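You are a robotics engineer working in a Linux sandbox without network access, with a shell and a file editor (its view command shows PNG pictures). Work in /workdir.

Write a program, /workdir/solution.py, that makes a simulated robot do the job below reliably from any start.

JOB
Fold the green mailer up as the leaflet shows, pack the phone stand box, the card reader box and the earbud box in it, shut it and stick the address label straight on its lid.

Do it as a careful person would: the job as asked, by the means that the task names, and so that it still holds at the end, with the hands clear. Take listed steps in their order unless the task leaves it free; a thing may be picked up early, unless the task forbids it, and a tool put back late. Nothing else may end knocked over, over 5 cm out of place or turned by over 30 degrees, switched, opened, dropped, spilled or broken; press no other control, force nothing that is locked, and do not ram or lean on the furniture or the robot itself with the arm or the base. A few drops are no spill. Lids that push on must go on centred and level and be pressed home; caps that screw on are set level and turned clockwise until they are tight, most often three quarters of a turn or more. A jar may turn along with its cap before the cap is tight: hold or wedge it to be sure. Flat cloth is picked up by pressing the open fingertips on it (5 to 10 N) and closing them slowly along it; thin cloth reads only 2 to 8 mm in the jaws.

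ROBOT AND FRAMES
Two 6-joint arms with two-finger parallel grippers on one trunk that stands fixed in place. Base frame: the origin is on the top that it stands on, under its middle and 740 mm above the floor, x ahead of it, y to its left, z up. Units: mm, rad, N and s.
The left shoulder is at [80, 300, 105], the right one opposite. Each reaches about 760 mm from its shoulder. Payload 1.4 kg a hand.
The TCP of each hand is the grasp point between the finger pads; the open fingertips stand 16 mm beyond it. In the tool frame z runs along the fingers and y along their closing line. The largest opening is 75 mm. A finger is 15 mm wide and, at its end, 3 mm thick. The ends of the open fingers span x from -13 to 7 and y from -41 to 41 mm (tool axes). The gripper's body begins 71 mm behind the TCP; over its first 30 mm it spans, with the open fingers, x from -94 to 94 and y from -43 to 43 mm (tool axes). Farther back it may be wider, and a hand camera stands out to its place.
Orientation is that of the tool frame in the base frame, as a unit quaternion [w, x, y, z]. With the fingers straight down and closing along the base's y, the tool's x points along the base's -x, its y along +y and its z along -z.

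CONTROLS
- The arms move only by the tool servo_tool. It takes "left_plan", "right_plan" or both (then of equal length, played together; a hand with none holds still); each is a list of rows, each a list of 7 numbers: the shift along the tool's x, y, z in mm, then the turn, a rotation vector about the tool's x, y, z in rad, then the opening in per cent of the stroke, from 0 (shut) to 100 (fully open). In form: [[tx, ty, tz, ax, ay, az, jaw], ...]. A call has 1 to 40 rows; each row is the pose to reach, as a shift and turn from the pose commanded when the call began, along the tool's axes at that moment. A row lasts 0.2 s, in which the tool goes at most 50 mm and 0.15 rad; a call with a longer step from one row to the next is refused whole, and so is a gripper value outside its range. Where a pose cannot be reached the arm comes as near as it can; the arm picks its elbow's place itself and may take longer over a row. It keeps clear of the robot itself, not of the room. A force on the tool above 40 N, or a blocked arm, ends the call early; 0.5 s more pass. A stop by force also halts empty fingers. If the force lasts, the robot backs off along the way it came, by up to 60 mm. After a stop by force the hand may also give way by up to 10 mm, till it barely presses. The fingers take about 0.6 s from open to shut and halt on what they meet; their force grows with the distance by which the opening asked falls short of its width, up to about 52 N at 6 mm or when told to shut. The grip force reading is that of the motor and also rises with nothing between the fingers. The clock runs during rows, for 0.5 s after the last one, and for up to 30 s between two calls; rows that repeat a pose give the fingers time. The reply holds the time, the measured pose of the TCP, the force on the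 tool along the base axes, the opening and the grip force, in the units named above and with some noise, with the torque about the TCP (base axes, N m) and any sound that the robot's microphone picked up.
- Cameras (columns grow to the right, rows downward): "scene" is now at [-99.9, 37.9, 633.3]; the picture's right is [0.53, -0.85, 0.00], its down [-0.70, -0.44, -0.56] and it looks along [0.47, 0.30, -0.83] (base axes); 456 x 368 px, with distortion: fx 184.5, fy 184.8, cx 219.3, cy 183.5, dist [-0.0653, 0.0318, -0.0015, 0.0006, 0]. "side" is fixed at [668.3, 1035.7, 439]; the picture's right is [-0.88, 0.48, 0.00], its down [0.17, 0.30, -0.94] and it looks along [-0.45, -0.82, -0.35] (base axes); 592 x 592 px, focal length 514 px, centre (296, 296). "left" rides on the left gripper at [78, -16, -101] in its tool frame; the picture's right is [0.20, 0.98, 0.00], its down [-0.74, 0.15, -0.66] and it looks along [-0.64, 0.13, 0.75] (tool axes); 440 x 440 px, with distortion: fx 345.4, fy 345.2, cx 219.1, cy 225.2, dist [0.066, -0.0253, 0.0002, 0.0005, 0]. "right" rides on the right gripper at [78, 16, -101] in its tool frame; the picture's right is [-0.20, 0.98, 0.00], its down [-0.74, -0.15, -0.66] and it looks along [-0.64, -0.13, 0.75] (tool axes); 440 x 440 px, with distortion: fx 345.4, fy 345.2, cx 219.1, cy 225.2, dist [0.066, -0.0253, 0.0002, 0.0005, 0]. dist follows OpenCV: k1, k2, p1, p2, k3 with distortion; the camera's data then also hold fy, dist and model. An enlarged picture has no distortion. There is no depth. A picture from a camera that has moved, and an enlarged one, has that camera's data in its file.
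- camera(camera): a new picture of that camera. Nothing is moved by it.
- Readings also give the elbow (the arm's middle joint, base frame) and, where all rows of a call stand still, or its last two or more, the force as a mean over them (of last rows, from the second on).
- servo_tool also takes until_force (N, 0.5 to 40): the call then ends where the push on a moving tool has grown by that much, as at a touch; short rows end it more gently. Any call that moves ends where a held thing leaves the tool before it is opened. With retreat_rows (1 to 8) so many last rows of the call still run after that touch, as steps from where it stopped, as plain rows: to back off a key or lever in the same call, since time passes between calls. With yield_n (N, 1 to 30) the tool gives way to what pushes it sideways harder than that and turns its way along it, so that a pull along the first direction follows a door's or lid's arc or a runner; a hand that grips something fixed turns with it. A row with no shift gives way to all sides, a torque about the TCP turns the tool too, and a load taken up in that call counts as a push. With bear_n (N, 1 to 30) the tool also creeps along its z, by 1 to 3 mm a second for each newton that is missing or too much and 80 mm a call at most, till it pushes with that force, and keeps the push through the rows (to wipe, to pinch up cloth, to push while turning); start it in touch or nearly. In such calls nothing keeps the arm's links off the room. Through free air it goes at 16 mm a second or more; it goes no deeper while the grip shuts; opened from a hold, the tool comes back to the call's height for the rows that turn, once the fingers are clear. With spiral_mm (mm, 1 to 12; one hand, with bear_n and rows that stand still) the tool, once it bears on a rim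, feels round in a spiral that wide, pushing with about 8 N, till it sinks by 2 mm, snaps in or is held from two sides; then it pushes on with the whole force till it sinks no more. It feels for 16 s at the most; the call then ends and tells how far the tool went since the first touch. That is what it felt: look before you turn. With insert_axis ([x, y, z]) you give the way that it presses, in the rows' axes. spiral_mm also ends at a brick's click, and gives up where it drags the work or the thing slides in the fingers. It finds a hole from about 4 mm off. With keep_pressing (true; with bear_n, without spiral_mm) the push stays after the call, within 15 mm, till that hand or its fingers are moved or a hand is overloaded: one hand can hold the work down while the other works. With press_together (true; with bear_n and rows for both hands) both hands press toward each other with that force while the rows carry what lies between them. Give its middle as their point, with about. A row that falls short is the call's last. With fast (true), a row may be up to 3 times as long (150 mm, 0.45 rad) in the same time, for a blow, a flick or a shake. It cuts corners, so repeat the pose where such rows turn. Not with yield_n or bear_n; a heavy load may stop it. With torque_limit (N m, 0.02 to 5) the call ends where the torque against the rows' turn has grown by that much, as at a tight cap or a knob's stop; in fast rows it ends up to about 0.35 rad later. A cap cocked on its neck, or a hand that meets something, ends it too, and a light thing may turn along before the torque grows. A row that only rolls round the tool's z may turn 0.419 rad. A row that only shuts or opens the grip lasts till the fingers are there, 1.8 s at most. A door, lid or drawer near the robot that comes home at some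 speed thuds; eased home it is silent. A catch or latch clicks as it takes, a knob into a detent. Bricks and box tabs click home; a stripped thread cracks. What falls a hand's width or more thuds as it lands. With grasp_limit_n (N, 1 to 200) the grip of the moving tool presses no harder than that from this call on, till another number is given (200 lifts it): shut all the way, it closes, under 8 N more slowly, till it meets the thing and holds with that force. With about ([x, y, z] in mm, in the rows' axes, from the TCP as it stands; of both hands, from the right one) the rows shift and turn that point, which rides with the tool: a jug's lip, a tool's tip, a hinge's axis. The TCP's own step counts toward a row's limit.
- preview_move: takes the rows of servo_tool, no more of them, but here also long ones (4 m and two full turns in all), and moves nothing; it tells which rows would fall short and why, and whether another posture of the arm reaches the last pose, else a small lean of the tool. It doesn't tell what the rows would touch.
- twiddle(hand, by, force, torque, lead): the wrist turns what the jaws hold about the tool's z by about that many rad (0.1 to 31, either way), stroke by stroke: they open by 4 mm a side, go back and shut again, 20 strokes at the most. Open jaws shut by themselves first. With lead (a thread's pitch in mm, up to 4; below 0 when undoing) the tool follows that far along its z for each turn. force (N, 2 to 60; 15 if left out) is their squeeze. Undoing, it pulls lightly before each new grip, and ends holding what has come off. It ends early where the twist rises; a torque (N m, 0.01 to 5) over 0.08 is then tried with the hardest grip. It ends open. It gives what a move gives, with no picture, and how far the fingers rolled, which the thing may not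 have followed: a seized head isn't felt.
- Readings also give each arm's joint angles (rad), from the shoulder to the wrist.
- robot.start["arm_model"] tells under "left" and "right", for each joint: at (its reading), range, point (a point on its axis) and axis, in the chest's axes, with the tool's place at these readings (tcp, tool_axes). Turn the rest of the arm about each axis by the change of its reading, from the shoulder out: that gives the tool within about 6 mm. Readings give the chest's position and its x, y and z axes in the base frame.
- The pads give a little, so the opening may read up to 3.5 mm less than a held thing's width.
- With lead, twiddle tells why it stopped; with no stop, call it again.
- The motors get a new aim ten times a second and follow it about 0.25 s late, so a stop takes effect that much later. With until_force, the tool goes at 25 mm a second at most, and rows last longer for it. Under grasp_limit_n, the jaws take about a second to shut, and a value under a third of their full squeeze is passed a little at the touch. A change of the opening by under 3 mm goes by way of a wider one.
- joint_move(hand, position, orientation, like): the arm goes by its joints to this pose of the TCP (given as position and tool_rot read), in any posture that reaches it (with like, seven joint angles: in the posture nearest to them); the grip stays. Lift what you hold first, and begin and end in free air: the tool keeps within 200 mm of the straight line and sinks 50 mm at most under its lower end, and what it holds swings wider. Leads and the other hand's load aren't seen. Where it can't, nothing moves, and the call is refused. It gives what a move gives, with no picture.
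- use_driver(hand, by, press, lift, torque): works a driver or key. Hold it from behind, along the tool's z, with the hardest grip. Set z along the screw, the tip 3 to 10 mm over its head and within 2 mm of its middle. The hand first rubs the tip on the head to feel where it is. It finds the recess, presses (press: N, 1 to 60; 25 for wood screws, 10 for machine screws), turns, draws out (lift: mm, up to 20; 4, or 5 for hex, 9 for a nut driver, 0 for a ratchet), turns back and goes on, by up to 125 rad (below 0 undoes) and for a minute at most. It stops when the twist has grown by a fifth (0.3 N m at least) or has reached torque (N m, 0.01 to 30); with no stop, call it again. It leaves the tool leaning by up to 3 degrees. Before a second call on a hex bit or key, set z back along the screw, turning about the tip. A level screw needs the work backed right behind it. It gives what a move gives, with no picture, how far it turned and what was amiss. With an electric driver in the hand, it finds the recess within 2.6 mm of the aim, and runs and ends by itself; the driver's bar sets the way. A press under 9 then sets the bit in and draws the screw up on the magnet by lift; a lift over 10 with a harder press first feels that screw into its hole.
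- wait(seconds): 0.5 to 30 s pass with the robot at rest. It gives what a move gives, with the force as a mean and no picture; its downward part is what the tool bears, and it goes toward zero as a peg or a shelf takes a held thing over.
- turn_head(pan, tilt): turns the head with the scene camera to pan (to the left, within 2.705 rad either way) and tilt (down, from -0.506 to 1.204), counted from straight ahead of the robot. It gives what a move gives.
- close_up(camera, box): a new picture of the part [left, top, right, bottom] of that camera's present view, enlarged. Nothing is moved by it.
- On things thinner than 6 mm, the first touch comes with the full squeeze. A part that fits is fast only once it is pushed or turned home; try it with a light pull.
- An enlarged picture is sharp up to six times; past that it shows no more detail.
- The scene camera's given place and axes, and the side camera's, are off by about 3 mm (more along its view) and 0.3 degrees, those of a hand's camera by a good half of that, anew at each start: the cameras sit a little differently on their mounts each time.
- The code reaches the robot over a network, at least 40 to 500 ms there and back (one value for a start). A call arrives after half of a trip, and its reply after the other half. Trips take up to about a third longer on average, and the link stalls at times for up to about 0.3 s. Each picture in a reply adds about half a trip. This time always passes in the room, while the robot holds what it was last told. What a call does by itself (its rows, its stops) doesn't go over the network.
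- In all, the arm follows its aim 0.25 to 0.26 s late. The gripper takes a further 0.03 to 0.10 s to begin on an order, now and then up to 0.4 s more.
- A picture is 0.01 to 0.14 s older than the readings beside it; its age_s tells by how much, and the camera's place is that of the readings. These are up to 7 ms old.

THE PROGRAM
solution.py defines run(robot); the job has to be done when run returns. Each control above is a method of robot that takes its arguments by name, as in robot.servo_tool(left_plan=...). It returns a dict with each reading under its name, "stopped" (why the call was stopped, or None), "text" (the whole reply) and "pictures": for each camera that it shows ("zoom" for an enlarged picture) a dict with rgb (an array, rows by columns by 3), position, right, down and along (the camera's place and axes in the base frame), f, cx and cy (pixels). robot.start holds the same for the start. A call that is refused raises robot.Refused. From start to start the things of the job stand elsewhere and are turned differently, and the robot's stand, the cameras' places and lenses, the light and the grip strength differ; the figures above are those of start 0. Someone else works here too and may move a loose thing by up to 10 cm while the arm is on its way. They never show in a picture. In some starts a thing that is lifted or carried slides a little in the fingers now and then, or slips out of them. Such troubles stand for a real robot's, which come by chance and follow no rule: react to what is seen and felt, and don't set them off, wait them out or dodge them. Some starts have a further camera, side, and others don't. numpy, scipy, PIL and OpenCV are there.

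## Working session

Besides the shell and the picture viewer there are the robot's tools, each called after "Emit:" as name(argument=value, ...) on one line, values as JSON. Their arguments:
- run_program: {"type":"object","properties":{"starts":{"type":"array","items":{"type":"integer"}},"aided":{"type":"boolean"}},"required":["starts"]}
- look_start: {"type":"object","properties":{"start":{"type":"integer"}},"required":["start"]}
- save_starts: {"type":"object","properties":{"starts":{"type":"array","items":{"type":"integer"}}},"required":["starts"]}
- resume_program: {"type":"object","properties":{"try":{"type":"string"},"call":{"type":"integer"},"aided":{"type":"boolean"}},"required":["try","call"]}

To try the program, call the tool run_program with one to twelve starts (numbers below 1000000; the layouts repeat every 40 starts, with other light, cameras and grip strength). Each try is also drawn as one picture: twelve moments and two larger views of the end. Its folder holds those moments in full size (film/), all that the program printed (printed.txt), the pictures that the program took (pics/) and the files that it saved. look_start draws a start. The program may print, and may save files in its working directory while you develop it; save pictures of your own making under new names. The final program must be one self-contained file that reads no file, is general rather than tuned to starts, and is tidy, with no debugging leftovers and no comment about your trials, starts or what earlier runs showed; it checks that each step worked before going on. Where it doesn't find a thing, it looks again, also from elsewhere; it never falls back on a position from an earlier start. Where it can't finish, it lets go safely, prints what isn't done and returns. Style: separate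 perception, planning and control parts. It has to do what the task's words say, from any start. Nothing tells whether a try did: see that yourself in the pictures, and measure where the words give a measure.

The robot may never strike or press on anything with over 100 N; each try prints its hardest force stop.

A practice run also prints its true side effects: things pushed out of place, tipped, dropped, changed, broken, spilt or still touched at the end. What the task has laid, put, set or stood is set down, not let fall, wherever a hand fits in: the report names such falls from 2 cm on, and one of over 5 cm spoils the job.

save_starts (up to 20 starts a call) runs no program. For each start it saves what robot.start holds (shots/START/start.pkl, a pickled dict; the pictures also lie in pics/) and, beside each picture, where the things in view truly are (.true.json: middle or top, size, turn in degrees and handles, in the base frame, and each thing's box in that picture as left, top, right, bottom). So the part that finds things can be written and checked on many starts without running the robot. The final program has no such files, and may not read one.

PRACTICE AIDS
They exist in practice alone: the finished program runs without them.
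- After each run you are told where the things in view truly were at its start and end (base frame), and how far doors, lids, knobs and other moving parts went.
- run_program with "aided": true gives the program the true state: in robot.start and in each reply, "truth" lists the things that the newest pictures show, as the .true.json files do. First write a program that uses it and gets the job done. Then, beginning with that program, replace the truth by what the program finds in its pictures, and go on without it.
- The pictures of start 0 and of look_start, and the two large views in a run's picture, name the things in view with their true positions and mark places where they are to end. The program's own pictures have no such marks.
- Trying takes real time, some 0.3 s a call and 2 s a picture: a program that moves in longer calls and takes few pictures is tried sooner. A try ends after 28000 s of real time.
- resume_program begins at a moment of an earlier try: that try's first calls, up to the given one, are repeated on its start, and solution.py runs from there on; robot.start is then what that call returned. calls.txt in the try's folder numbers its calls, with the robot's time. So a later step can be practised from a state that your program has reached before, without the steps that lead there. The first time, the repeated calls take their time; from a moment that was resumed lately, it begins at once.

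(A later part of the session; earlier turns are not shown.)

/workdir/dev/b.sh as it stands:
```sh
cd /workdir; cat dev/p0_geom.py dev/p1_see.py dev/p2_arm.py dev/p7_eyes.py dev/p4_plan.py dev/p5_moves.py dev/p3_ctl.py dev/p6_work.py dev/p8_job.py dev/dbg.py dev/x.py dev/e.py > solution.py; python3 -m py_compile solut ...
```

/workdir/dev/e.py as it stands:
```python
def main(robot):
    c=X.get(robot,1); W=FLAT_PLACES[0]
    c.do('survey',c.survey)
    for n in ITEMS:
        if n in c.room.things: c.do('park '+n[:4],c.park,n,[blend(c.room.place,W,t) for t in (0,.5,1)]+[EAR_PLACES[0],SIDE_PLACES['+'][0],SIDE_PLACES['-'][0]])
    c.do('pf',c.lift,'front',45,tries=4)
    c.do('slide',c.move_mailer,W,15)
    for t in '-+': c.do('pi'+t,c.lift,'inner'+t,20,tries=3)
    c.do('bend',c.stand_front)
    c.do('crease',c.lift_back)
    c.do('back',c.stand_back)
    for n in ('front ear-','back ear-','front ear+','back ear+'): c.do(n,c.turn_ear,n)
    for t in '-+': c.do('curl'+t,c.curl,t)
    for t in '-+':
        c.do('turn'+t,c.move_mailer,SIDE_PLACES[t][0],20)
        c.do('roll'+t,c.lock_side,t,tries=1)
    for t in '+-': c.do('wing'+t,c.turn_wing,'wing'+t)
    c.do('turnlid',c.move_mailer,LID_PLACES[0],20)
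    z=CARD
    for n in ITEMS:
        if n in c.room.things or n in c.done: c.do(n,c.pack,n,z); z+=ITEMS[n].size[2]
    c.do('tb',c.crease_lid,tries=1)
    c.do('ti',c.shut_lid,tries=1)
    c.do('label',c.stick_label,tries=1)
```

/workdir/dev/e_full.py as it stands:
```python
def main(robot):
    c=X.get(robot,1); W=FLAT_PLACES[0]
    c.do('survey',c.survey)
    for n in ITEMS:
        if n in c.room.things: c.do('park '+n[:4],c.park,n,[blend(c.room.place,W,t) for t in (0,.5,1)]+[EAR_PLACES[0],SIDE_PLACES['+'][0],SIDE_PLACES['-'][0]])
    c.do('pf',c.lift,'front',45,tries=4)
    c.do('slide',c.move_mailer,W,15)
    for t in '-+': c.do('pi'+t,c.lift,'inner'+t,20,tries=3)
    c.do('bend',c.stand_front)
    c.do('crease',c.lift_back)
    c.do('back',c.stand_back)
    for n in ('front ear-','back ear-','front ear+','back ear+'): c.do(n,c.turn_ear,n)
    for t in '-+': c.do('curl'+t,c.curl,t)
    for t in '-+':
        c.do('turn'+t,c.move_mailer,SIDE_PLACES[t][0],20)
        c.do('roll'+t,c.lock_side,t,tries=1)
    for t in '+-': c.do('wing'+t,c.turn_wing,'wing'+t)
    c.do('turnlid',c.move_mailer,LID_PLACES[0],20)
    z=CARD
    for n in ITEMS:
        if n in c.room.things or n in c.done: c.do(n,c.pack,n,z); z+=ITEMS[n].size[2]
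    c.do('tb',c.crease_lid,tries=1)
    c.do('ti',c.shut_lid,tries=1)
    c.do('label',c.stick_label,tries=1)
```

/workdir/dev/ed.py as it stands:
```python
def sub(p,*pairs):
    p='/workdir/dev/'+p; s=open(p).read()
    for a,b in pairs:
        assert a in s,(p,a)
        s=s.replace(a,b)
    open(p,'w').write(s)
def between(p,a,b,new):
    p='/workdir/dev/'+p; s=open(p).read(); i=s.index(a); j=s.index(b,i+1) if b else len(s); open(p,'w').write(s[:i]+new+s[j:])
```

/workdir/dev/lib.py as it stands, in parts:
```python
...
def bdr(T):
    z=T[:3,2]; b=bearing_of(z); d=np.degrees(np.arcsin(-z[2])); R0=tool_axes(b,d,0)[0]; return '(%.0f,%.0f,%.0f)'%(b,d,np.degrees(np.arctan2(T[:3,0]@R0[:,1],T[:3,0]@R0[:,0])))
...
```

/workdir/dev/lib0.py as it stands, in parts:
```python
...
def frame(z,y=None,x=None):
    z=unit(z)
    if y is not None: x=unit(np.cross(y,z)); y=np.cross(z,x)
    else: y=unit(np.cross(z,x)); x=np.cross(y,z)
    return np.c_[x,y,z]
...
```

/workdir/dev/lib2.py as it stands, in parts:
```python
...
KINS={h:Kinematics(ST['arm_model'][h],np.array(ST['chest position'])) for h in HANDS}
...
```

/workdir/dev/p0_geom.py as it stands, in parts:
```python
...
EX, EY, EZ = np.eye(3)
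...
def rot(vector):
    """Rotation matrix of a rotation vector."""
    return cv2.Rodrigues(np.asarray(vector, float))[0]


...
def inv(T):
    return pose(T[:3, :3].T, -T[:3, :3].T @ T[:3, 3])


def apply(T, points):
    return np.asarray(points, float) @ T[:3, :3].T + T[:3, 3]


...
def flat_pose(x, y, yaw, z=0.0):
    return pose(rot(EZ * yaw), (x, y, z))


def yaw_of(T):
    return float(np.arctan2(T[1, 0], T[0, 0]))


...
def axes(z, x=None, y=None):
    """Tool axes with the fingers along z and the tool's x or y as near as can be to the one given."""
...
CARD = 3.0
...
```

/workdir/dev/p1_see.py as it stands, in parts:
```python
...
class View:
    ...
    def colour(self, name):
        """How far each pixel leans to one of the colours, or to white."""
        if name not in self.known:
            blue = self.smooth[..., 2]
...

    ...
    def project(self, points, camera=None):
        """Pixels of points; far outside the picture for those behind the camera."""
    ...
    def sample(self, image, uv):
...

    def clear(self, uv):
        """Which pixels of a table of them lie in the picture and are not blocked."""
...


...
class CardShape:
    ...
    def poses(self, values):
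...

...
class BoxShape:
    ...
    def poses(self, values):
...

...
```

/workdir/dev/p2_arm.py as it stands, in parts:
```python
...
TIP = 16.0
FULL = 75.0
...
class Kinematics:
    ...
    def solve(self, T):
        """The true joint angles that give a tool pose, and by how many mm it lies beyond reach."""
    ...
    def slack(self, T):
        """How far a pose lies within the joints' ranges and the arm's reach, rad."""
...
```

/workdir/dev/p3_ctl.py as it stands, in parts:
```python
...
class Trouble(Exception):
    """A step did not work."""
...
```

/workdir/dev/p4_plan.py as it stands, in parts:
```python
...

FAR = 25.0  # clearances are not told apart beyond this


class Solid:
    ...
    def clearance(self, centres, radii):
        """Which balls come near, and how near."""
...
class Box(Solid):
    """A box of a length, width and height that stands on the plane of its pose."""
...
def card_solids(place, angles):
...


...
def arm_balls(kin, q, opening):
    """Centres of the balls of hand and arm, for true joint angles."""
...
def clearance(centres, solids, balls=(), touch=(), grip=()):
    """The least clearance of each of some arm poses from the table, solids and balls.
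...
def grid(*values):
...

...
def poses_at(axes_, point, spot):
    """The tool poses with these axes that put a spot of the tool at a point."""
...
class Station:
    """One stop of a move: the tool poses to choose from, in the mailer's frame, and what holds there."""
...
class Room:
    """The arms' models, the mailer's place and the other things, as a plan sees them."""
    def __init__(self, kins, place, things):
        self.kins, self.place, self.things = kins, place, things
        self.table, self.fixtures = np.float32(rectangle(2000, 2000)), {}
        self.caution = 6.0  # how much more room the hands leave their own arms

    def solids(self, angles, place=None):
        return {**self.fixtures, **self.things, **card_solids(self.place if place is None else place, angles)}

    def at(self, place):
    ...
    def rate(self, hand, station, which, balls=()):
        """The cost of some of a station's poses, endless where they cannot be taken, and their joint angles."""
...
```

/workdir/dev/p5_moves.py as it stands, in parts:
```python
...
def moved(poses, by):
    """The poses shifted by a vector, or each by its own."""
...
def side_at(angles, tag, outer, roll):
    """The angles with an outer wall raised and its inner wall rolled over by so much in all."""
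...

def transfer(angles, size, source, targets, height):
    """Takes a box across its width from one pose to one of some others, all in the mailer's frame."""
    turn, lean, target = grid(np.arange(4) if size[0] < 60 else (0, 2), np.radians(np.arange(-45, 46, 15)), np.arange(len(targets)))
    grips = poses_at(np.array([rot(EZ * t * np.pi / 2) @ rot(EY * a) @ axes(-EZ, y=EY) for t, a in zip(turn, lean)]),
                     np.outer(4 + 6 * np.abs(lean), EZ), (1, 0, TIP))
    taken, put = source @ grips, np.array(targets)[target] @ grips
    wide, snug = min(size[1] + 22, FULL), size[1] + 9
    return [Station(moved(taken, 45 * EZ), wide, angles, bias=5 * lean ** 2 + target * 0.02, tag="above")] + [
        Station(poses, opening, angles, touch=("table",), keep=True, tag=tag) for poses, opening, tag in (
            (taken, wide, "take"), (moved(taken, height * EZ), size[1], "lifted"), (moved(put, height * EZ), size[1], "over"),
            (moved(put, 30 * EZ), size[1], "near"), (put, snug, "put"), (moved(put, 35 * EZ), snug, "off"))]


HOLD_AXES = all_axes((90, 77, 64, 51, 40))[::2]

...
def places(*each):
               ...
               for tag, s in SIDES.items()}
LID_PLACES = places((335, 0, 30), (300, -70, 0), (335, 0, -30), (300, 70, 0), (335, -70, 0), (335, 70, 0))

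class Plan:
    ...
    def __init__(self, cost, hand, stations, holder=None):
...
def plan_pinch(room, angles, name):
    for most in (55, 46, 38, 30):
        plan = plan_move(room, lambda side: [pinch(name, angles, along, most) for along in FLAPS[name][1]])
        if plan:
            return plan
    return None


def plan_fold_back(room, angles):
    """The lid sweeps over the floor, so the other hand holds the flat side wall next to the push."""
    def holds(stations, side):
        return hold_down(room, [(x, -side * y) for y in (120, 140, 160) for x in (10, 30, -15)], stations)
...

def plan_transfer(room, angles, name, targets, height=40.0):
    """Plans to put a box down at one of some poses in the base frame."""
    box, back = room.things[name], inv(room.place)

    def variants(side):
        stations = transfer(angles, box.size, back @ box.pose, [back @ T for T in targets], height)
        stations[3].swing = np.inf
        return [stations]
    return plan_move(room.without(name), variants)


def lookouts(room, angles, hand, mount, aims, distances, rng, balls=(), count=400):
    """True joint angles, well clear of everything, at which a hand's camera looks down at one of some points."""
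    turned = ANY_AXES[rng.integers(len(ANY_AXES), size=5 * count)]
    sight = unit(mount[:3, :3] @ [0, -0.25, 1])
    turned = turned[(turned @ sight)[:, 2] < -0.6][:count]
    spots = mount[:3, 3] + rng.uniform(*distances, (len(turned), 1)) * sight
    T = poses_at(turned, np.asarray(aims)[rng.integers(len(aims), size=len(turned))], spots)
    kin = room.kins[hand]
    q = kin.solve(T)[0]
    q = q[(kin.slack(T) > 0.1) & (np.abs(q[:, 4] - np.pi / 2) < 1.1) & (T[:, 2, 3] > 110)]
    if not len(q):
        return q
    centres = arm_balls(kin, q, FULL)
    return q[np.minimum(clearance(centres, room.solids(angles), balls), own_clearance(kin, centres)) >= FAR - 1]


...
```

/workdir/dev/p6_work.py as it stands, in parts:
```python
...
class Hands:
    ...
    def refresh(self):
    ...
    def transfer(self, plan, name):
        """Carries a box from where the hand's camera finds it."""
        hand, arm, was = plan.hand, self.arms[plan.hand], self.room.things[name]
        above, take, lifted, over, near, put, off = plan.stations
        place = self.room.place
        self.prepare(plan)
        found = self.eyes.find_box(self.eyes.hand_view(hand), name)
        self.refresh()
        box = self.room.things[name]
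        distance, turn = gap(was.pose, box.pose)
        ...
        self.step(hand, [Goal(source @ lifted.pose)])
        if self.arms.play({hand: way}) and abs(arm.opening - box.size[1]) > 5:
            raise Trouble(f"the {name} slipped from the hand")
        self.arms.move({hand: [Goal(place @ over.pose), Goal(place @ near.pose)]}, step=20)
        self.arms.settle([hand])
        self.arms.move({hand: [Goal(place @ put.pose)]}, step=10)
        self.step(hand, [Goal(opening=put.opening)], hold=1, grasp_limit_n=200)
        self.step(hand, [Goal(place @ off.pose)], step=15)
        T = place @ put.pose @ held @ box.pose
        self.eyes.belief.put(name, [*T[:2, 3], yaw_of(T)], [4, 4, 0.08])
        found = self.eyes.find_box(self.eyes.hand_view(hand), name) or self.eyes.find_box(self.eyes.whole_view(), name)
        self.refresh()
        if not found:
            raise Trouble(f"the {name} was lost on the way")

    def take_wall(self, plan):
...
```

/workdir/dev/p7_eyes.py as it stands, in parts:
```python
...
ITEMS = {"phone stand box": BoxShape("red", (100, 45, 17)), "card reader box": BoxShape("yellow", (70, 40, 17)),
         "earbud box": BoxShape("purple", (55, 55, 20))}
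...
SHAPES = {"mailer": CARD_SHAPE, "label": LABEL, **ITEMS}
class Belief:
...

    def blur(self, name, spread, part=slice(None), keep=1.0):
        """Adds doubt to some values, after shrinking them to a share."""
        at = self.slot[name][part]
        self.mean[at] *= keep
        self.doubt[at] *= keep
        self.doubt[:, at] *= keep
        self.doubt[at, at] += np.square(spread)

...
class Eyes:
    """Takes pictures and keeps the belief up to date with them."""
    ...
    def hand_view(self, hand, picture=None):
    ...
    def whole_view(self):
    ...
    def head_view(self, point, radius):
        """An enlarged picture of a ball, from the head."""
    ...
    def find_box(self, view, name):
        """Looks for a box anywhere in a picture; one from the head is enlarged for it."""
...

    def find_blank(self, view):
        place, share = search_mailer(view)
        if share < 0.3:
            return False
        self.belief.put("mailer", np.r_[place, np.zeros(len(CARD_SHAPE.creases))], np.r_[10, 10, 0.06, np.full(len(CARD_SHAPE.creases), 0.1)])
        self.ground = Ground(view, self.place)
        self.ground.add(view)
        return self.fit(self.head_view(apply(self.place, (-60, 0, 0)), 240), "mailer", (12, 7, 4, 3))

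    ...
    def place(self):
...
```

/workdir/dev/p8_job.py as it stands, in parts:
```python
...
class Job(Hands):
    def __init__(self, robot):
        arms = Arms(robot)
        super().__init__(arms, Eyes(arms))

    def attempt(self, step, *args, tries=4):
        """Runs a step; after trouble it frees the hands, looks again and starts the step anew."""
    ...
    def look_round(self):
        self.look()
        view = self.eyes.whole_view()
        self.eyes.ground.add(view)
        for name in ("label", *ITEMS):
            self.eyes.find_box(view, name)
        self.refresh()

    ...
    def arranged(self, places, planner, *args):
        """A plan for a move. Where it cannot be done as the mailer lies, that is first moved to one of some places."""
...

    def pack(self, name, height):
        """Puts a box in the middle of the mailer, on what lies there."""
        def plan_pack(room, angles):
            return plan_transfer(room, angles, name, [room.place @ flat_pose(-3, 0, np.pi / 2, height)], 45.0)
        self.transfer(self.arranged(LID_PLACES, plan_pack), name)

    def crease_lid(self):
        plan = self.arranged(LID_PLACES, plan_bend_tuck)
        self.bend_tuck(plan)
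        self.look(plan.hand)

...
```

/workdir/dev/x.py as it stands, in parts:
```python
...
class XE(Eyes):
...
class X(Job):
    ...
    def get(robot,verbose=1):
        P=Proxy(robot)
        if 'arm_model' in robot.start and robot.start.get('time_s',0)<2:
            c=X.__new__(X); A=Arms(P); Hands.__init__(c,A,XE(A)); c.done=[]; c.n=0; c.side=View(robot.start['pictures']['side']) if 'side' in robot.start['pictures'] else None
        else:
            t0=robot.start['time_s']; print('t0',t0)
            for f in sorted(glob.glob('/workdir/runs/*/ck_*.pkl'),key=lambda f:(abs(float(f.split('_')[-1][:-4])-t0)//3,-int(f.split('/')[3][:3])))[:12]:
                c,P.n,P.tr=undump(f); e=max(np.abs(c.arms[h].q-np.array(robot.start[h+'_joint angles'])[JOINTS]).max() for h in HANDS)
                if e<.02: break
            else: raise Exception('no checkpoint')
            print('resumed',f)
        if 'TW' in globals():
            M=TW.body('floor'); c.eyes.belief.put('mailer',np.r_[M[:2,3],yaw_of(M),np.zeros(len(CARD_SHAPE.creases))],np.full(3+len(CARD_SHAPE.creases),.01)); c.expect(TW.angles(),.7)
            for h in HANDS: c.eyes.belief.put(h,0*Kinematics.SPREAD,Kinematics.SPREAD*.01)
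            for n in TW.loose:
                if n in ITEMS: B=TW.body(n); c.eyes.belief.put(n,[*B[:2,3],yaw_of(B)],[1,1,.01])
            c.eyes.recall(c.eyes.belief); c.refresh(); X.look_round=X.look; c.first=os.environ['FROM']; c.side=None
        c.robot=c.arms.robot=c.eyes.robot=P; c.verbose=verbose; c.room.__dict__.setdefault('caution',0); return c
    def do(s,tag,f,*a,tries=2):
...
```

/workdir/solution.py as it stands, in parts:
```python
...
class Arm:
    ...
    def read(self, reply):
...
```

```bash
cd /workdir/dev; cat > /tmp/ed1.py <<'E'
from ed import *
sub('p7_eyes.py',
('''    def blur(self, name, spread''','''    def forget(self, name):
        del self.slot[name]

    def blur(self, name, spread'''),
('''    def find_blank(self, view):''','''    def sees_top(self, view, name, T):
        """Whether most of a box's top, in some pose, shows the box's colour."""
        shape = SHAPES[name]
        x, y = np.meshgrid(*[np.linspace(-0.4, 0.4, 9) * size for size in shape.size[:2]])
        uv = view.project(apply(T, np.stack([x, y, 0 * x + shape.size[2]], -1)))
        shown = view.sample(view.colour(shape.colour), uv)[view.clear(uv)]
        return len(shown) > 10 and np.mean(shown > 0.05) > 0.6

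    def find_blank(self, view):'''))
sub('p6_work.py',
('''"""Carries a box from where the hand's camera finds it."""''','''"""Carries a box from where the hand's camera finds it. Gives the pose in which it was set down."""'''),
('''        T = place @ put.pose @ held @ box.pose
        self.eyes.belief.put(name, [*T[:2, 3], yaw_of(T)], [4, 4, 0.08])
        found = self.eyes.find_box(self.eyes.hand_view(hand), name) or self.eyes.find_box(self.eyes.whole_view(), name)
        self.refresh()
        if not found:
            raise Trouble(f"the {name} was lost on the way")
''','''        return place @ put.pose @ held @ box.pose
'''))
sub('p8_job.py',
('''        super().__init__(arms, Eyes(arms))
''','''        super().__init__(arms, Eyes(arms))
        self.loose = ["label", *ITEMS]
'''),
('''        for name in ("label", *ITEMS):
            self.eyes.find_box(view, name)''','''        for name in self.loose:
            self.eyes.find_box(view, name)'''),
('''            if plan:
                self.transfer(plan, name)
''','''            if plan:
                T = self.transfer(plan, name)
                self.eyes.belief.put(name, [*T[:2, 3], yaw_of(T)], [4, 4, 0.08])
                found = self.eyes.find_box(self.eyes.hand_view(plan.hand), name) or self.eyes.find_box(self.eyes.whole_view(), name)
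                self.refresh()
                if not found:
                    raise Trouble(f"the {name} was lost on the way")
'''))
between('p8_job.py','    def pack(self','    def crease_lid','''    def pack(self, name):
        """Puts a box in the middle of the mailer, on what lies there."""
        plan = self.arranged(PACK_PLACES, plan_pack, name)
        T = self.transfer(plan, name)
        if not (self.eyes.sees_top(self.eyes.hand_view(plan.hand), name, T) or self.eyes.sees_top(self.eyes.head_view(T[:3, 3], 120), name, T)):
            raise Trouble(f"the {name} is not seen in the mailer")
        self.loose.remove(name)
        self.eyes.belief.forget(name)
        self.room.filled += ITEMS[name].size[2]
        self.refresh()

''')
sub('p4_plan.py',
('''        self.caution = 6.0''','''        self.filled = 0.0  # how high the boxes are piled in the mailer
        self.caution = 6.0'''),
('''        return {**self.fixtures, **self.things, **card_solids(self.place if place is None else place, angles)}
''','''        place = self.place if place is None else place
        pile = {"pile": Box(place @ PILE, (100, 55, self.filled))} if self.filled else {}
        return {**self.fixtures, **self.things, **pile, **card_solids(place, angles)}
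'''),
('''FAR = 25.0  # clearances are not told apart beyond this
''','''FAR = 25.0  # clearances are not told apart beyond this
PILE = flat_pose(-3, 0, np.pi / 2, CARD)  # where the boxes are piled in the mailer
'''))
between('p5_moves.py','def transfer(angles','HOLD_AXES','''def transfer(angles, size, source, targets, height):
    """Takes a box across its width from one pose to one of some others, coming down from a height, all in the mailer's frame."""
    turn, lean, target = grid(np.arange(4) if size[0] < 60 else (0, 2), np.radians(np.arange(-45, 46, 15)), np.arange(len(targets)))
    grips = poses_at(np.array([rot(EZ * t * np.pi / 2) @ rot(EY * a) @ axes(-EZ, y=EY) for t, a in zip(turn, lean)]),
                     np.outer(4 + 6 * np.abs(lean), EZ), (1, 0, TIP))
    taken, put, rise = source @ grips, np.array(targets)[target] @ grips, height - targets[0][2, 3]
    wide, snug = min(size[1] + 22, FULL), size[1] + 9
    return [Station(moved(taken, 45 * EZ), wide, angles, bias=5 * lean ** 2 + target * 0.02, tag="above")] + [
        Station(poses, opening, angles, touch=("table",), grip=("pile",), keep=True, tag=tag) for poses, opening, tag in (
            (taken, wide, "take"), (moved(taken, 40 * EZ), size[1], "lifted"), (moved(put, rise * EZ), size[1], "over"),
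            (moved(put, 14 * EZ), size[1], "near"), (put, snug, "put"), (moved(put, rise * EZ), snug, "off"))]


''')
sub('p5_moves.py',
('''def lookouts(''','''def plan_pack(room, angles, name):
    return plan_transfer(room, angles, name, [room.place @ PILE @ flat_pose(0, 0, yaw, room.filled) for yaw in (0, np.pi)], 82.0)


def lookouts('''),
('''LID_PLACES =''','''PACK_PLACES = places((335, 0, 30), (310, 0, 0), (335, 0, -30), (300, 70, 0), (300, -70, 0))
LID_PLACES ='''))
sub('x.py',("Hands.__init__(c,A,XE(A));","Hands.__init__(c,A,XE(A)); c.loose=['label',*ITEMS];"),
("c.room.__dict__.setdefault('caution',0);","c.room.__dict__.setdefault('filled',0); c.__dict__.setdefault('loose',['label',*ITEMS]); c.__dict__.setdefault('holding',None);"))
sub('e.py',('''    z=CARD
    for n in ITEMS:
        if n in c.room.things or n in c.done: c.do(n,c.pack,n,z); z+=ITEMS[n].size[2]
''','''    for n in ITEMS:
        if n in c.room.things: c.do(n,c.pack,n)
'''))
E
python3 /tmp/ed1.py || true; cp /tmp/ed1.py . ; python3 ed1.py; rm ed1.py
cat > t50.py <<'E'
from lib2 import *
a={'front':90,'back':88,'lid':8}
for t in '+-': a=side_at(a,t,90,180)
for w in (0,95):
  A={**a,'wing+':w,'wing-':w}
  for P in [(335,0,30),(310,0,0),(335,0,-30),(300,70,0),(300,-70,0),(290,70,-30),(290,-70,30)]:
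    o=''
    for src in ((300,450),(300,-450)):
      r=Room(KINS,flat_pose(P[0],P[1],np.radians(P[2])),{}); r.table=np.float32([(-400,-900),(400,-900),(400,900),(-400,900)])
      for n,sp in ITEMS.items():
        r.things={n:Box(flat_pose(*src,0.3),sp.size)}
        p=plan_pack(r,A,n); o+=' %s'%('%s%.1f'%(p.hand[0],p.cost) if p else '--'); r.filled+=sp.size[2]
      o+=' |'
    print(w,P,o,flush=True)
E
export MALLOC_TRIM_THRESHOLD_=1000000000 MALLOC_MMAP_THRESHOLD_=1000000000; time python3 t50.py
```

```text
0 (335, 0, 30)  -- -- -- | -- -- -- |
0 (310, 0, 0)  -- -- -- | -- -- -- |
0 (335, 0, -30)  -- -- -- | -- -- -- |
0 (300, 70, 0)  -- -- -- | -- -- -- |
0 (300, -70, 0)  -- -- -- | -- -- -- |
0 (290, 70, -30)  -- -- -- | -- -- -- |
0 (290, -70, 30)  -- -- -- | -- -- -- |
95 (335, 0, 30)  -- -- -- | -- -- -- |
95 (310, 0, 0)  -- -- -- | -- -- -- |
95 (335, 0, -30)  -- -- -- | -- -- -- |
95 (300, 70, 0)  -- -- -- | -- -- -- |
95 (300, -70, 0)  -- -- -- | -- -- -- |
95 (290, 70, -30)  -- -- -- | -- -- -- |
95 (290, -70, 30)  -- -- -- | -- -- -- |Traceback (most recent call last):
  File "/tmp/ed1.py", line 1, in <module>
    from ed import *
ModuleNotFoundError: No module named 'ed'

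real	0m4.505s
user	0m4.288s
sys	0m0.144s
```

```bash
cd /workdir/dev; cat > t51.py <<'E'
from lib2 import *
a={'front':90,'back':88,'lid':8}
for t in '+-': a=side_at(a,t,90,180)
n='phone stand box'; sp=ITEMS[n]
for P in [(335,0,30),(310,0,0),(300,70,0),(290,70,-30),(290,200,-30),(300,200,90),(300,200,180),(300,200,-90)]:
    r=Room(KINS,flat_pose(P[0],P[1],np.radians(P[2])),{}); r.table=np.float32([(-400,-900),(400,-900),(400,900),(-400,900)])
    B=inv(r.place)
    st=transfer(a,sp.size,B@flat_pose(300,450,.3),[PILE@flat_pose(0,0,y,0) for y in (0,np.pi)],82.)
    print(P,[(s.tag,int(np.isfinite(r.rate('left',s,np.arange(len(s.poses)))[0]).sum())) for s in st])
    s=st[5]; kin=KINS['left']; T=r.place@s.poses; q=kin.solve(T)[0]; ok=np.flatnonzero((kin.slack(T)>.04)&(np.abs(q[:,4]-np.pi/2)<1.35))
    for i in ok[::2]:
        c=arm_balls(kin,q[[i]],s.opening); w={k:clearance(c,{k:v},(),s.touch,s.grip)[0] for k,v in r.solids(a).items()}; k=min(w,key=w.get)
        print('   ',bdr(s.poses[i]),k,'%.1f'%w[k])
E
python3 t51.py | head -60; grep -n "FINGER" -A6 p1_see.py | head -30
```

```text
(335, 0, 30) [('above', 10), ('take', 10), ('lifted', 10), ('over', 0), ('near', 6), ('put', 2), ('off', 0)]
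    (-90,45,-180) lid -3.5
    (-90,75,-180) lid -1.3
    (-90,45,-180) lid -3.5
    (-90,75,-180) lid -1.3
(310, 0, 0) [('above', 10), ('take', 10), ('lifted', 10), ('over', 0), ('near', 4), ('put', 2), ('off', 0)]
    (-90,45,-180) tuck -3.9
    (-90,75,-180) tuck -1.8
    (90,75,-0) front ear- -17.8
    (-90,60,-180) tuck -15.7
    (0,90,-90) lid 0.9
(300, 70, 0) [('above', 10), ('take', 10), ('lifted', 10), ('over', 0), ('near', 4), ('put', 2), ('off', 0)]
    (-90,45,-180) tuck -9.7
    (-90,75,-180) tuck -1.7
    (90,75,-0) front ear- -17.8
    (-90,45,-180) tuck -9.7
    (-90,75,-180) tuck -1.7
    (90,75,-0) front ear- -17.8
(290, 70, -30) [('above', 10), ('take', 10), ('lifted', 10), ('over', 0), ('near', 10), ('put', 4), ('off', 0)]
    (-90,45,-180) lid -3.5
    (90,75,-180) lid -1.3
    (0,90,90) lid 0.9
    (-90,75,-0) front ear+ -17.8
    (-90,60,-0) top+ -17.9
    (-90,45,-0) outer+ -28.7
    (-90,45,-180) lid -3.5
    (-90,75,-180) lid -1.3
    (0,90,-90) lid 0.9
    (90,75,-0) front ear- -17.8
    (90,60,-0) top- -17.9
    (90,45,-0) outer- -28.7
(290, 200, -30) [('above', 10), ('take', 10), ('lifted', 10), ('over', 0), ('near', 12), ('put', 4), ('off', 0)]
    (90,45,-180) lid -3.5
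    (-90,60,-180) lid -2.7
    (-90,75,-180) lid -1.3
    (0,90,-90) lid 0.9
    (90,75,-0) front ear- -17.8
    (90,60,-0) top- -17.9
    (90,45,-0) outer- -28.7
    (-90,60,-180) lid -2.7
    (-90,75,-180) lid -1.3
    (0,90,-90) lid 0.9
    (90,75,-0) front ear- -17.8
    (90,60,-0) top- -17.9
    (90,45,-0) outer- -28.7
(300, 200, 90) [('above', 10), ('take', 10), ('lifted', 10), ('over', 0), ('near', 0), ('put', 0), ('off', 0)]
    (-90,45,-180) tuck -34.8
    (-90,75,-180) tuck -28.3
    (90,75,-0) front ear- -17.8
    (-90,45,-180) tuck -34.8
    (-90,75,-180) tuck -28.3
    (90,75,-0) front ear- -17.8
(300, 200, 180) [('above', 10), ('take', 10), ('lifted', 10), ('over', 0), ('near', 0), ('put', 0), ('off', 0)]
    (90,45,-180) wing- -35.3
    (90,75,-180) tuck -36.4
    (0,90,90) tuck -39.7
    (-90,75,-0) wing+ -32.5
    (-90,60,-0) top+ -17.9
    (-90,45,-0) outer+ -28.7
    (90,45,-180) wing- -35.3
```

```bash
cd /workdir/dev; cat > ed1.py <<'E'
from ed import *
sub('p4_plan.py',("PILE = flat_pose(-3, 0,","PILE = flat_pose(7, 0,"))
sub('p5_moves.py',
("def transfer(angles, size, source, targets, height):","def transfer(angles, size, source, targets, rise):"),
("coming down from a height, all in the mailer's frame.","over which it comes down by a shift, all in the mailer's frame."),
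("taken, put, rise = source @ grips, np.array(targets)[target] @ grips, height - targets[0][2, 3]","taken, put = source @ grips, np.array(targets)[target] @ grips"),
("moved(put, rise * EZ)","moved(put, rise)"),
("def plan_transfer(room, angles, name, targets, height=40.0):","def plan_transfer(room, angles, name, targets, rise=40 * EZ):"),
("for T in targets], height)","for T in targets], rise)"),
("for yaw in (0, np.pi)], 82.0)","for yaw in (0, np.pi)], 12 * EX + (78 - room.filled) * EZ)"))
E
python3 ed1.py; export MALLOC_TRIM_THRESHOLD_=1000000000 MALLOC_MMAP_THRESHOLD_=1000000000; sed -i 's/(290,-70,30)\]/(290,-70,30),(300,70,-60),(300,0,-75),(300,0,180)]/' t50.py; time python3 t50.py
```

```text
0 (335, 0, 30)  l0.4 l0.2 l0.8 | r0.5 r0.2 r0.6 |
0 (310, 0, 0)  l0.4 l0.2 l0.8 | r0.4 r0.2 r0.8 |
0 (335, 0, -30)  l0.5 l0.2 l0.6 | r0.4 r0.2 r0.8 |
0 (300, 70, 0)  l0.4 l0.1 l0.6 | r0.4 r0.2 r0.9 |
0 (300, -70, 0)  l0.4 l0.2 l0.9 | r0.4 r0.1 r0.6 |
0 (290, 70, -30)  l0.4 l0.1 l0.5 | r0.4 r0.2 r0.8 |
0 (290, -70, 30)  l0.4 l0.2 l0.9 | r0.4 r0.1 r0.5 |
0 (300, 70, -60)  l0.4 l0.1 l0.6 | -- -- r0.4 |
0 (300, 0, -75)  l0.4 l0.2 l0.6 | -- -- r0.4 |
0 (300, 0, 180)  -- -- l0.4 | -- -- r0.4 |
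95 (335, 0, 30)  -- -- -- | -- -- -- |
95 (310, 0, 0)  -- -- -- | -- -- -- |
95 (335, 0, -30)  -- -- -- | -- -- -- |
95 (300, 70, 0)  -- -- -- | -- -- -- |
95 (300, -70, 0)  -- -- -- | -- -- -- |
95 (290, 70, -30)  l0.6 l0.4 l0.9 | -- -- -- |
95 (290, -70, 30)  -- -- -- | r0.6 r0.4 r1.0 |
95 (300, 70, -60)  l0.5 l0.3 l0.9 | -- -- r0.4 |
95 (300, 0, -75)  l0.5 l0.3 l0.9 | -- -- r0.4 |
95 (300, 0, 180)  -- -- l0.4 | -- -- r0.4 |
real	0m9.214s
user	0m9.065s
sys	0m0.132s
```

```bash
cd /workdir/dev; cat > ed1.py <<'E'
from ed import *
sub('p5_moves.py',("np.radians(np.arange(-45, 46, 15)), np.arange(len(targets)))","np.radians(np.arange(-45, 46, 9)), np.arange(len(targets)))"),
("PACK_PLACES = places((335, 0, 30), (310, 0, 0), (335, 0, -30), (300, 70, 0), (300, -70, 0))","PACK_PLACES = places((290, -70, 30), (290, 70, -30), (300, -70, 50), (300, 70, -50))"))
sub('e.py',("""    c.do('turnlid',c.move_mailer,LID_PLACES[0],20)
""",""),("    c.do('tb'","    c.do('turnlid',c.move_mailer,LID_PLACES[0],20)\n    c.do('tb'"))
E
python3 ed1.py; export MALLOC_TRIM_THRESHOLD_=1000000000 MALLOC_MMAP_THRESHOLD_=1000000000; python3 t50.py | grep ^95; cd ..; cp dev/e.py dev/e_full.py; sh dev/b.sh; python3 -c "import ast;ast.parse(open('solution.py').read())"
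```

```text
95 (335, 0, 30)  -- -- -- | -- -- -- |
95 (310, 0, 0)  -- -- -- | -- -- -- |
95 (335, 0, -30)  -- -- -- | -- -- -- |
95 (300, 70, 0)  -- -- -- | -- -- -- |
95 (300, -70, 0)  -- -- -- | -- -- -- |
95 (290, 70, -30)  l0.6 l0.4 -- | -- -- -- |
95 (290, -70, 30)  -- -- -- | r0.6 r0.4 -- |
95 (300, 70, -60)  l0.5 l0.3 -- | -- -- r0.3 |
95 (300, 0, -75)  l0.5 l0.3 -- | -- -- r0.3 |
95 (300, 0, 180)  -- -- l0.3 | -- -- r0.3 |
```

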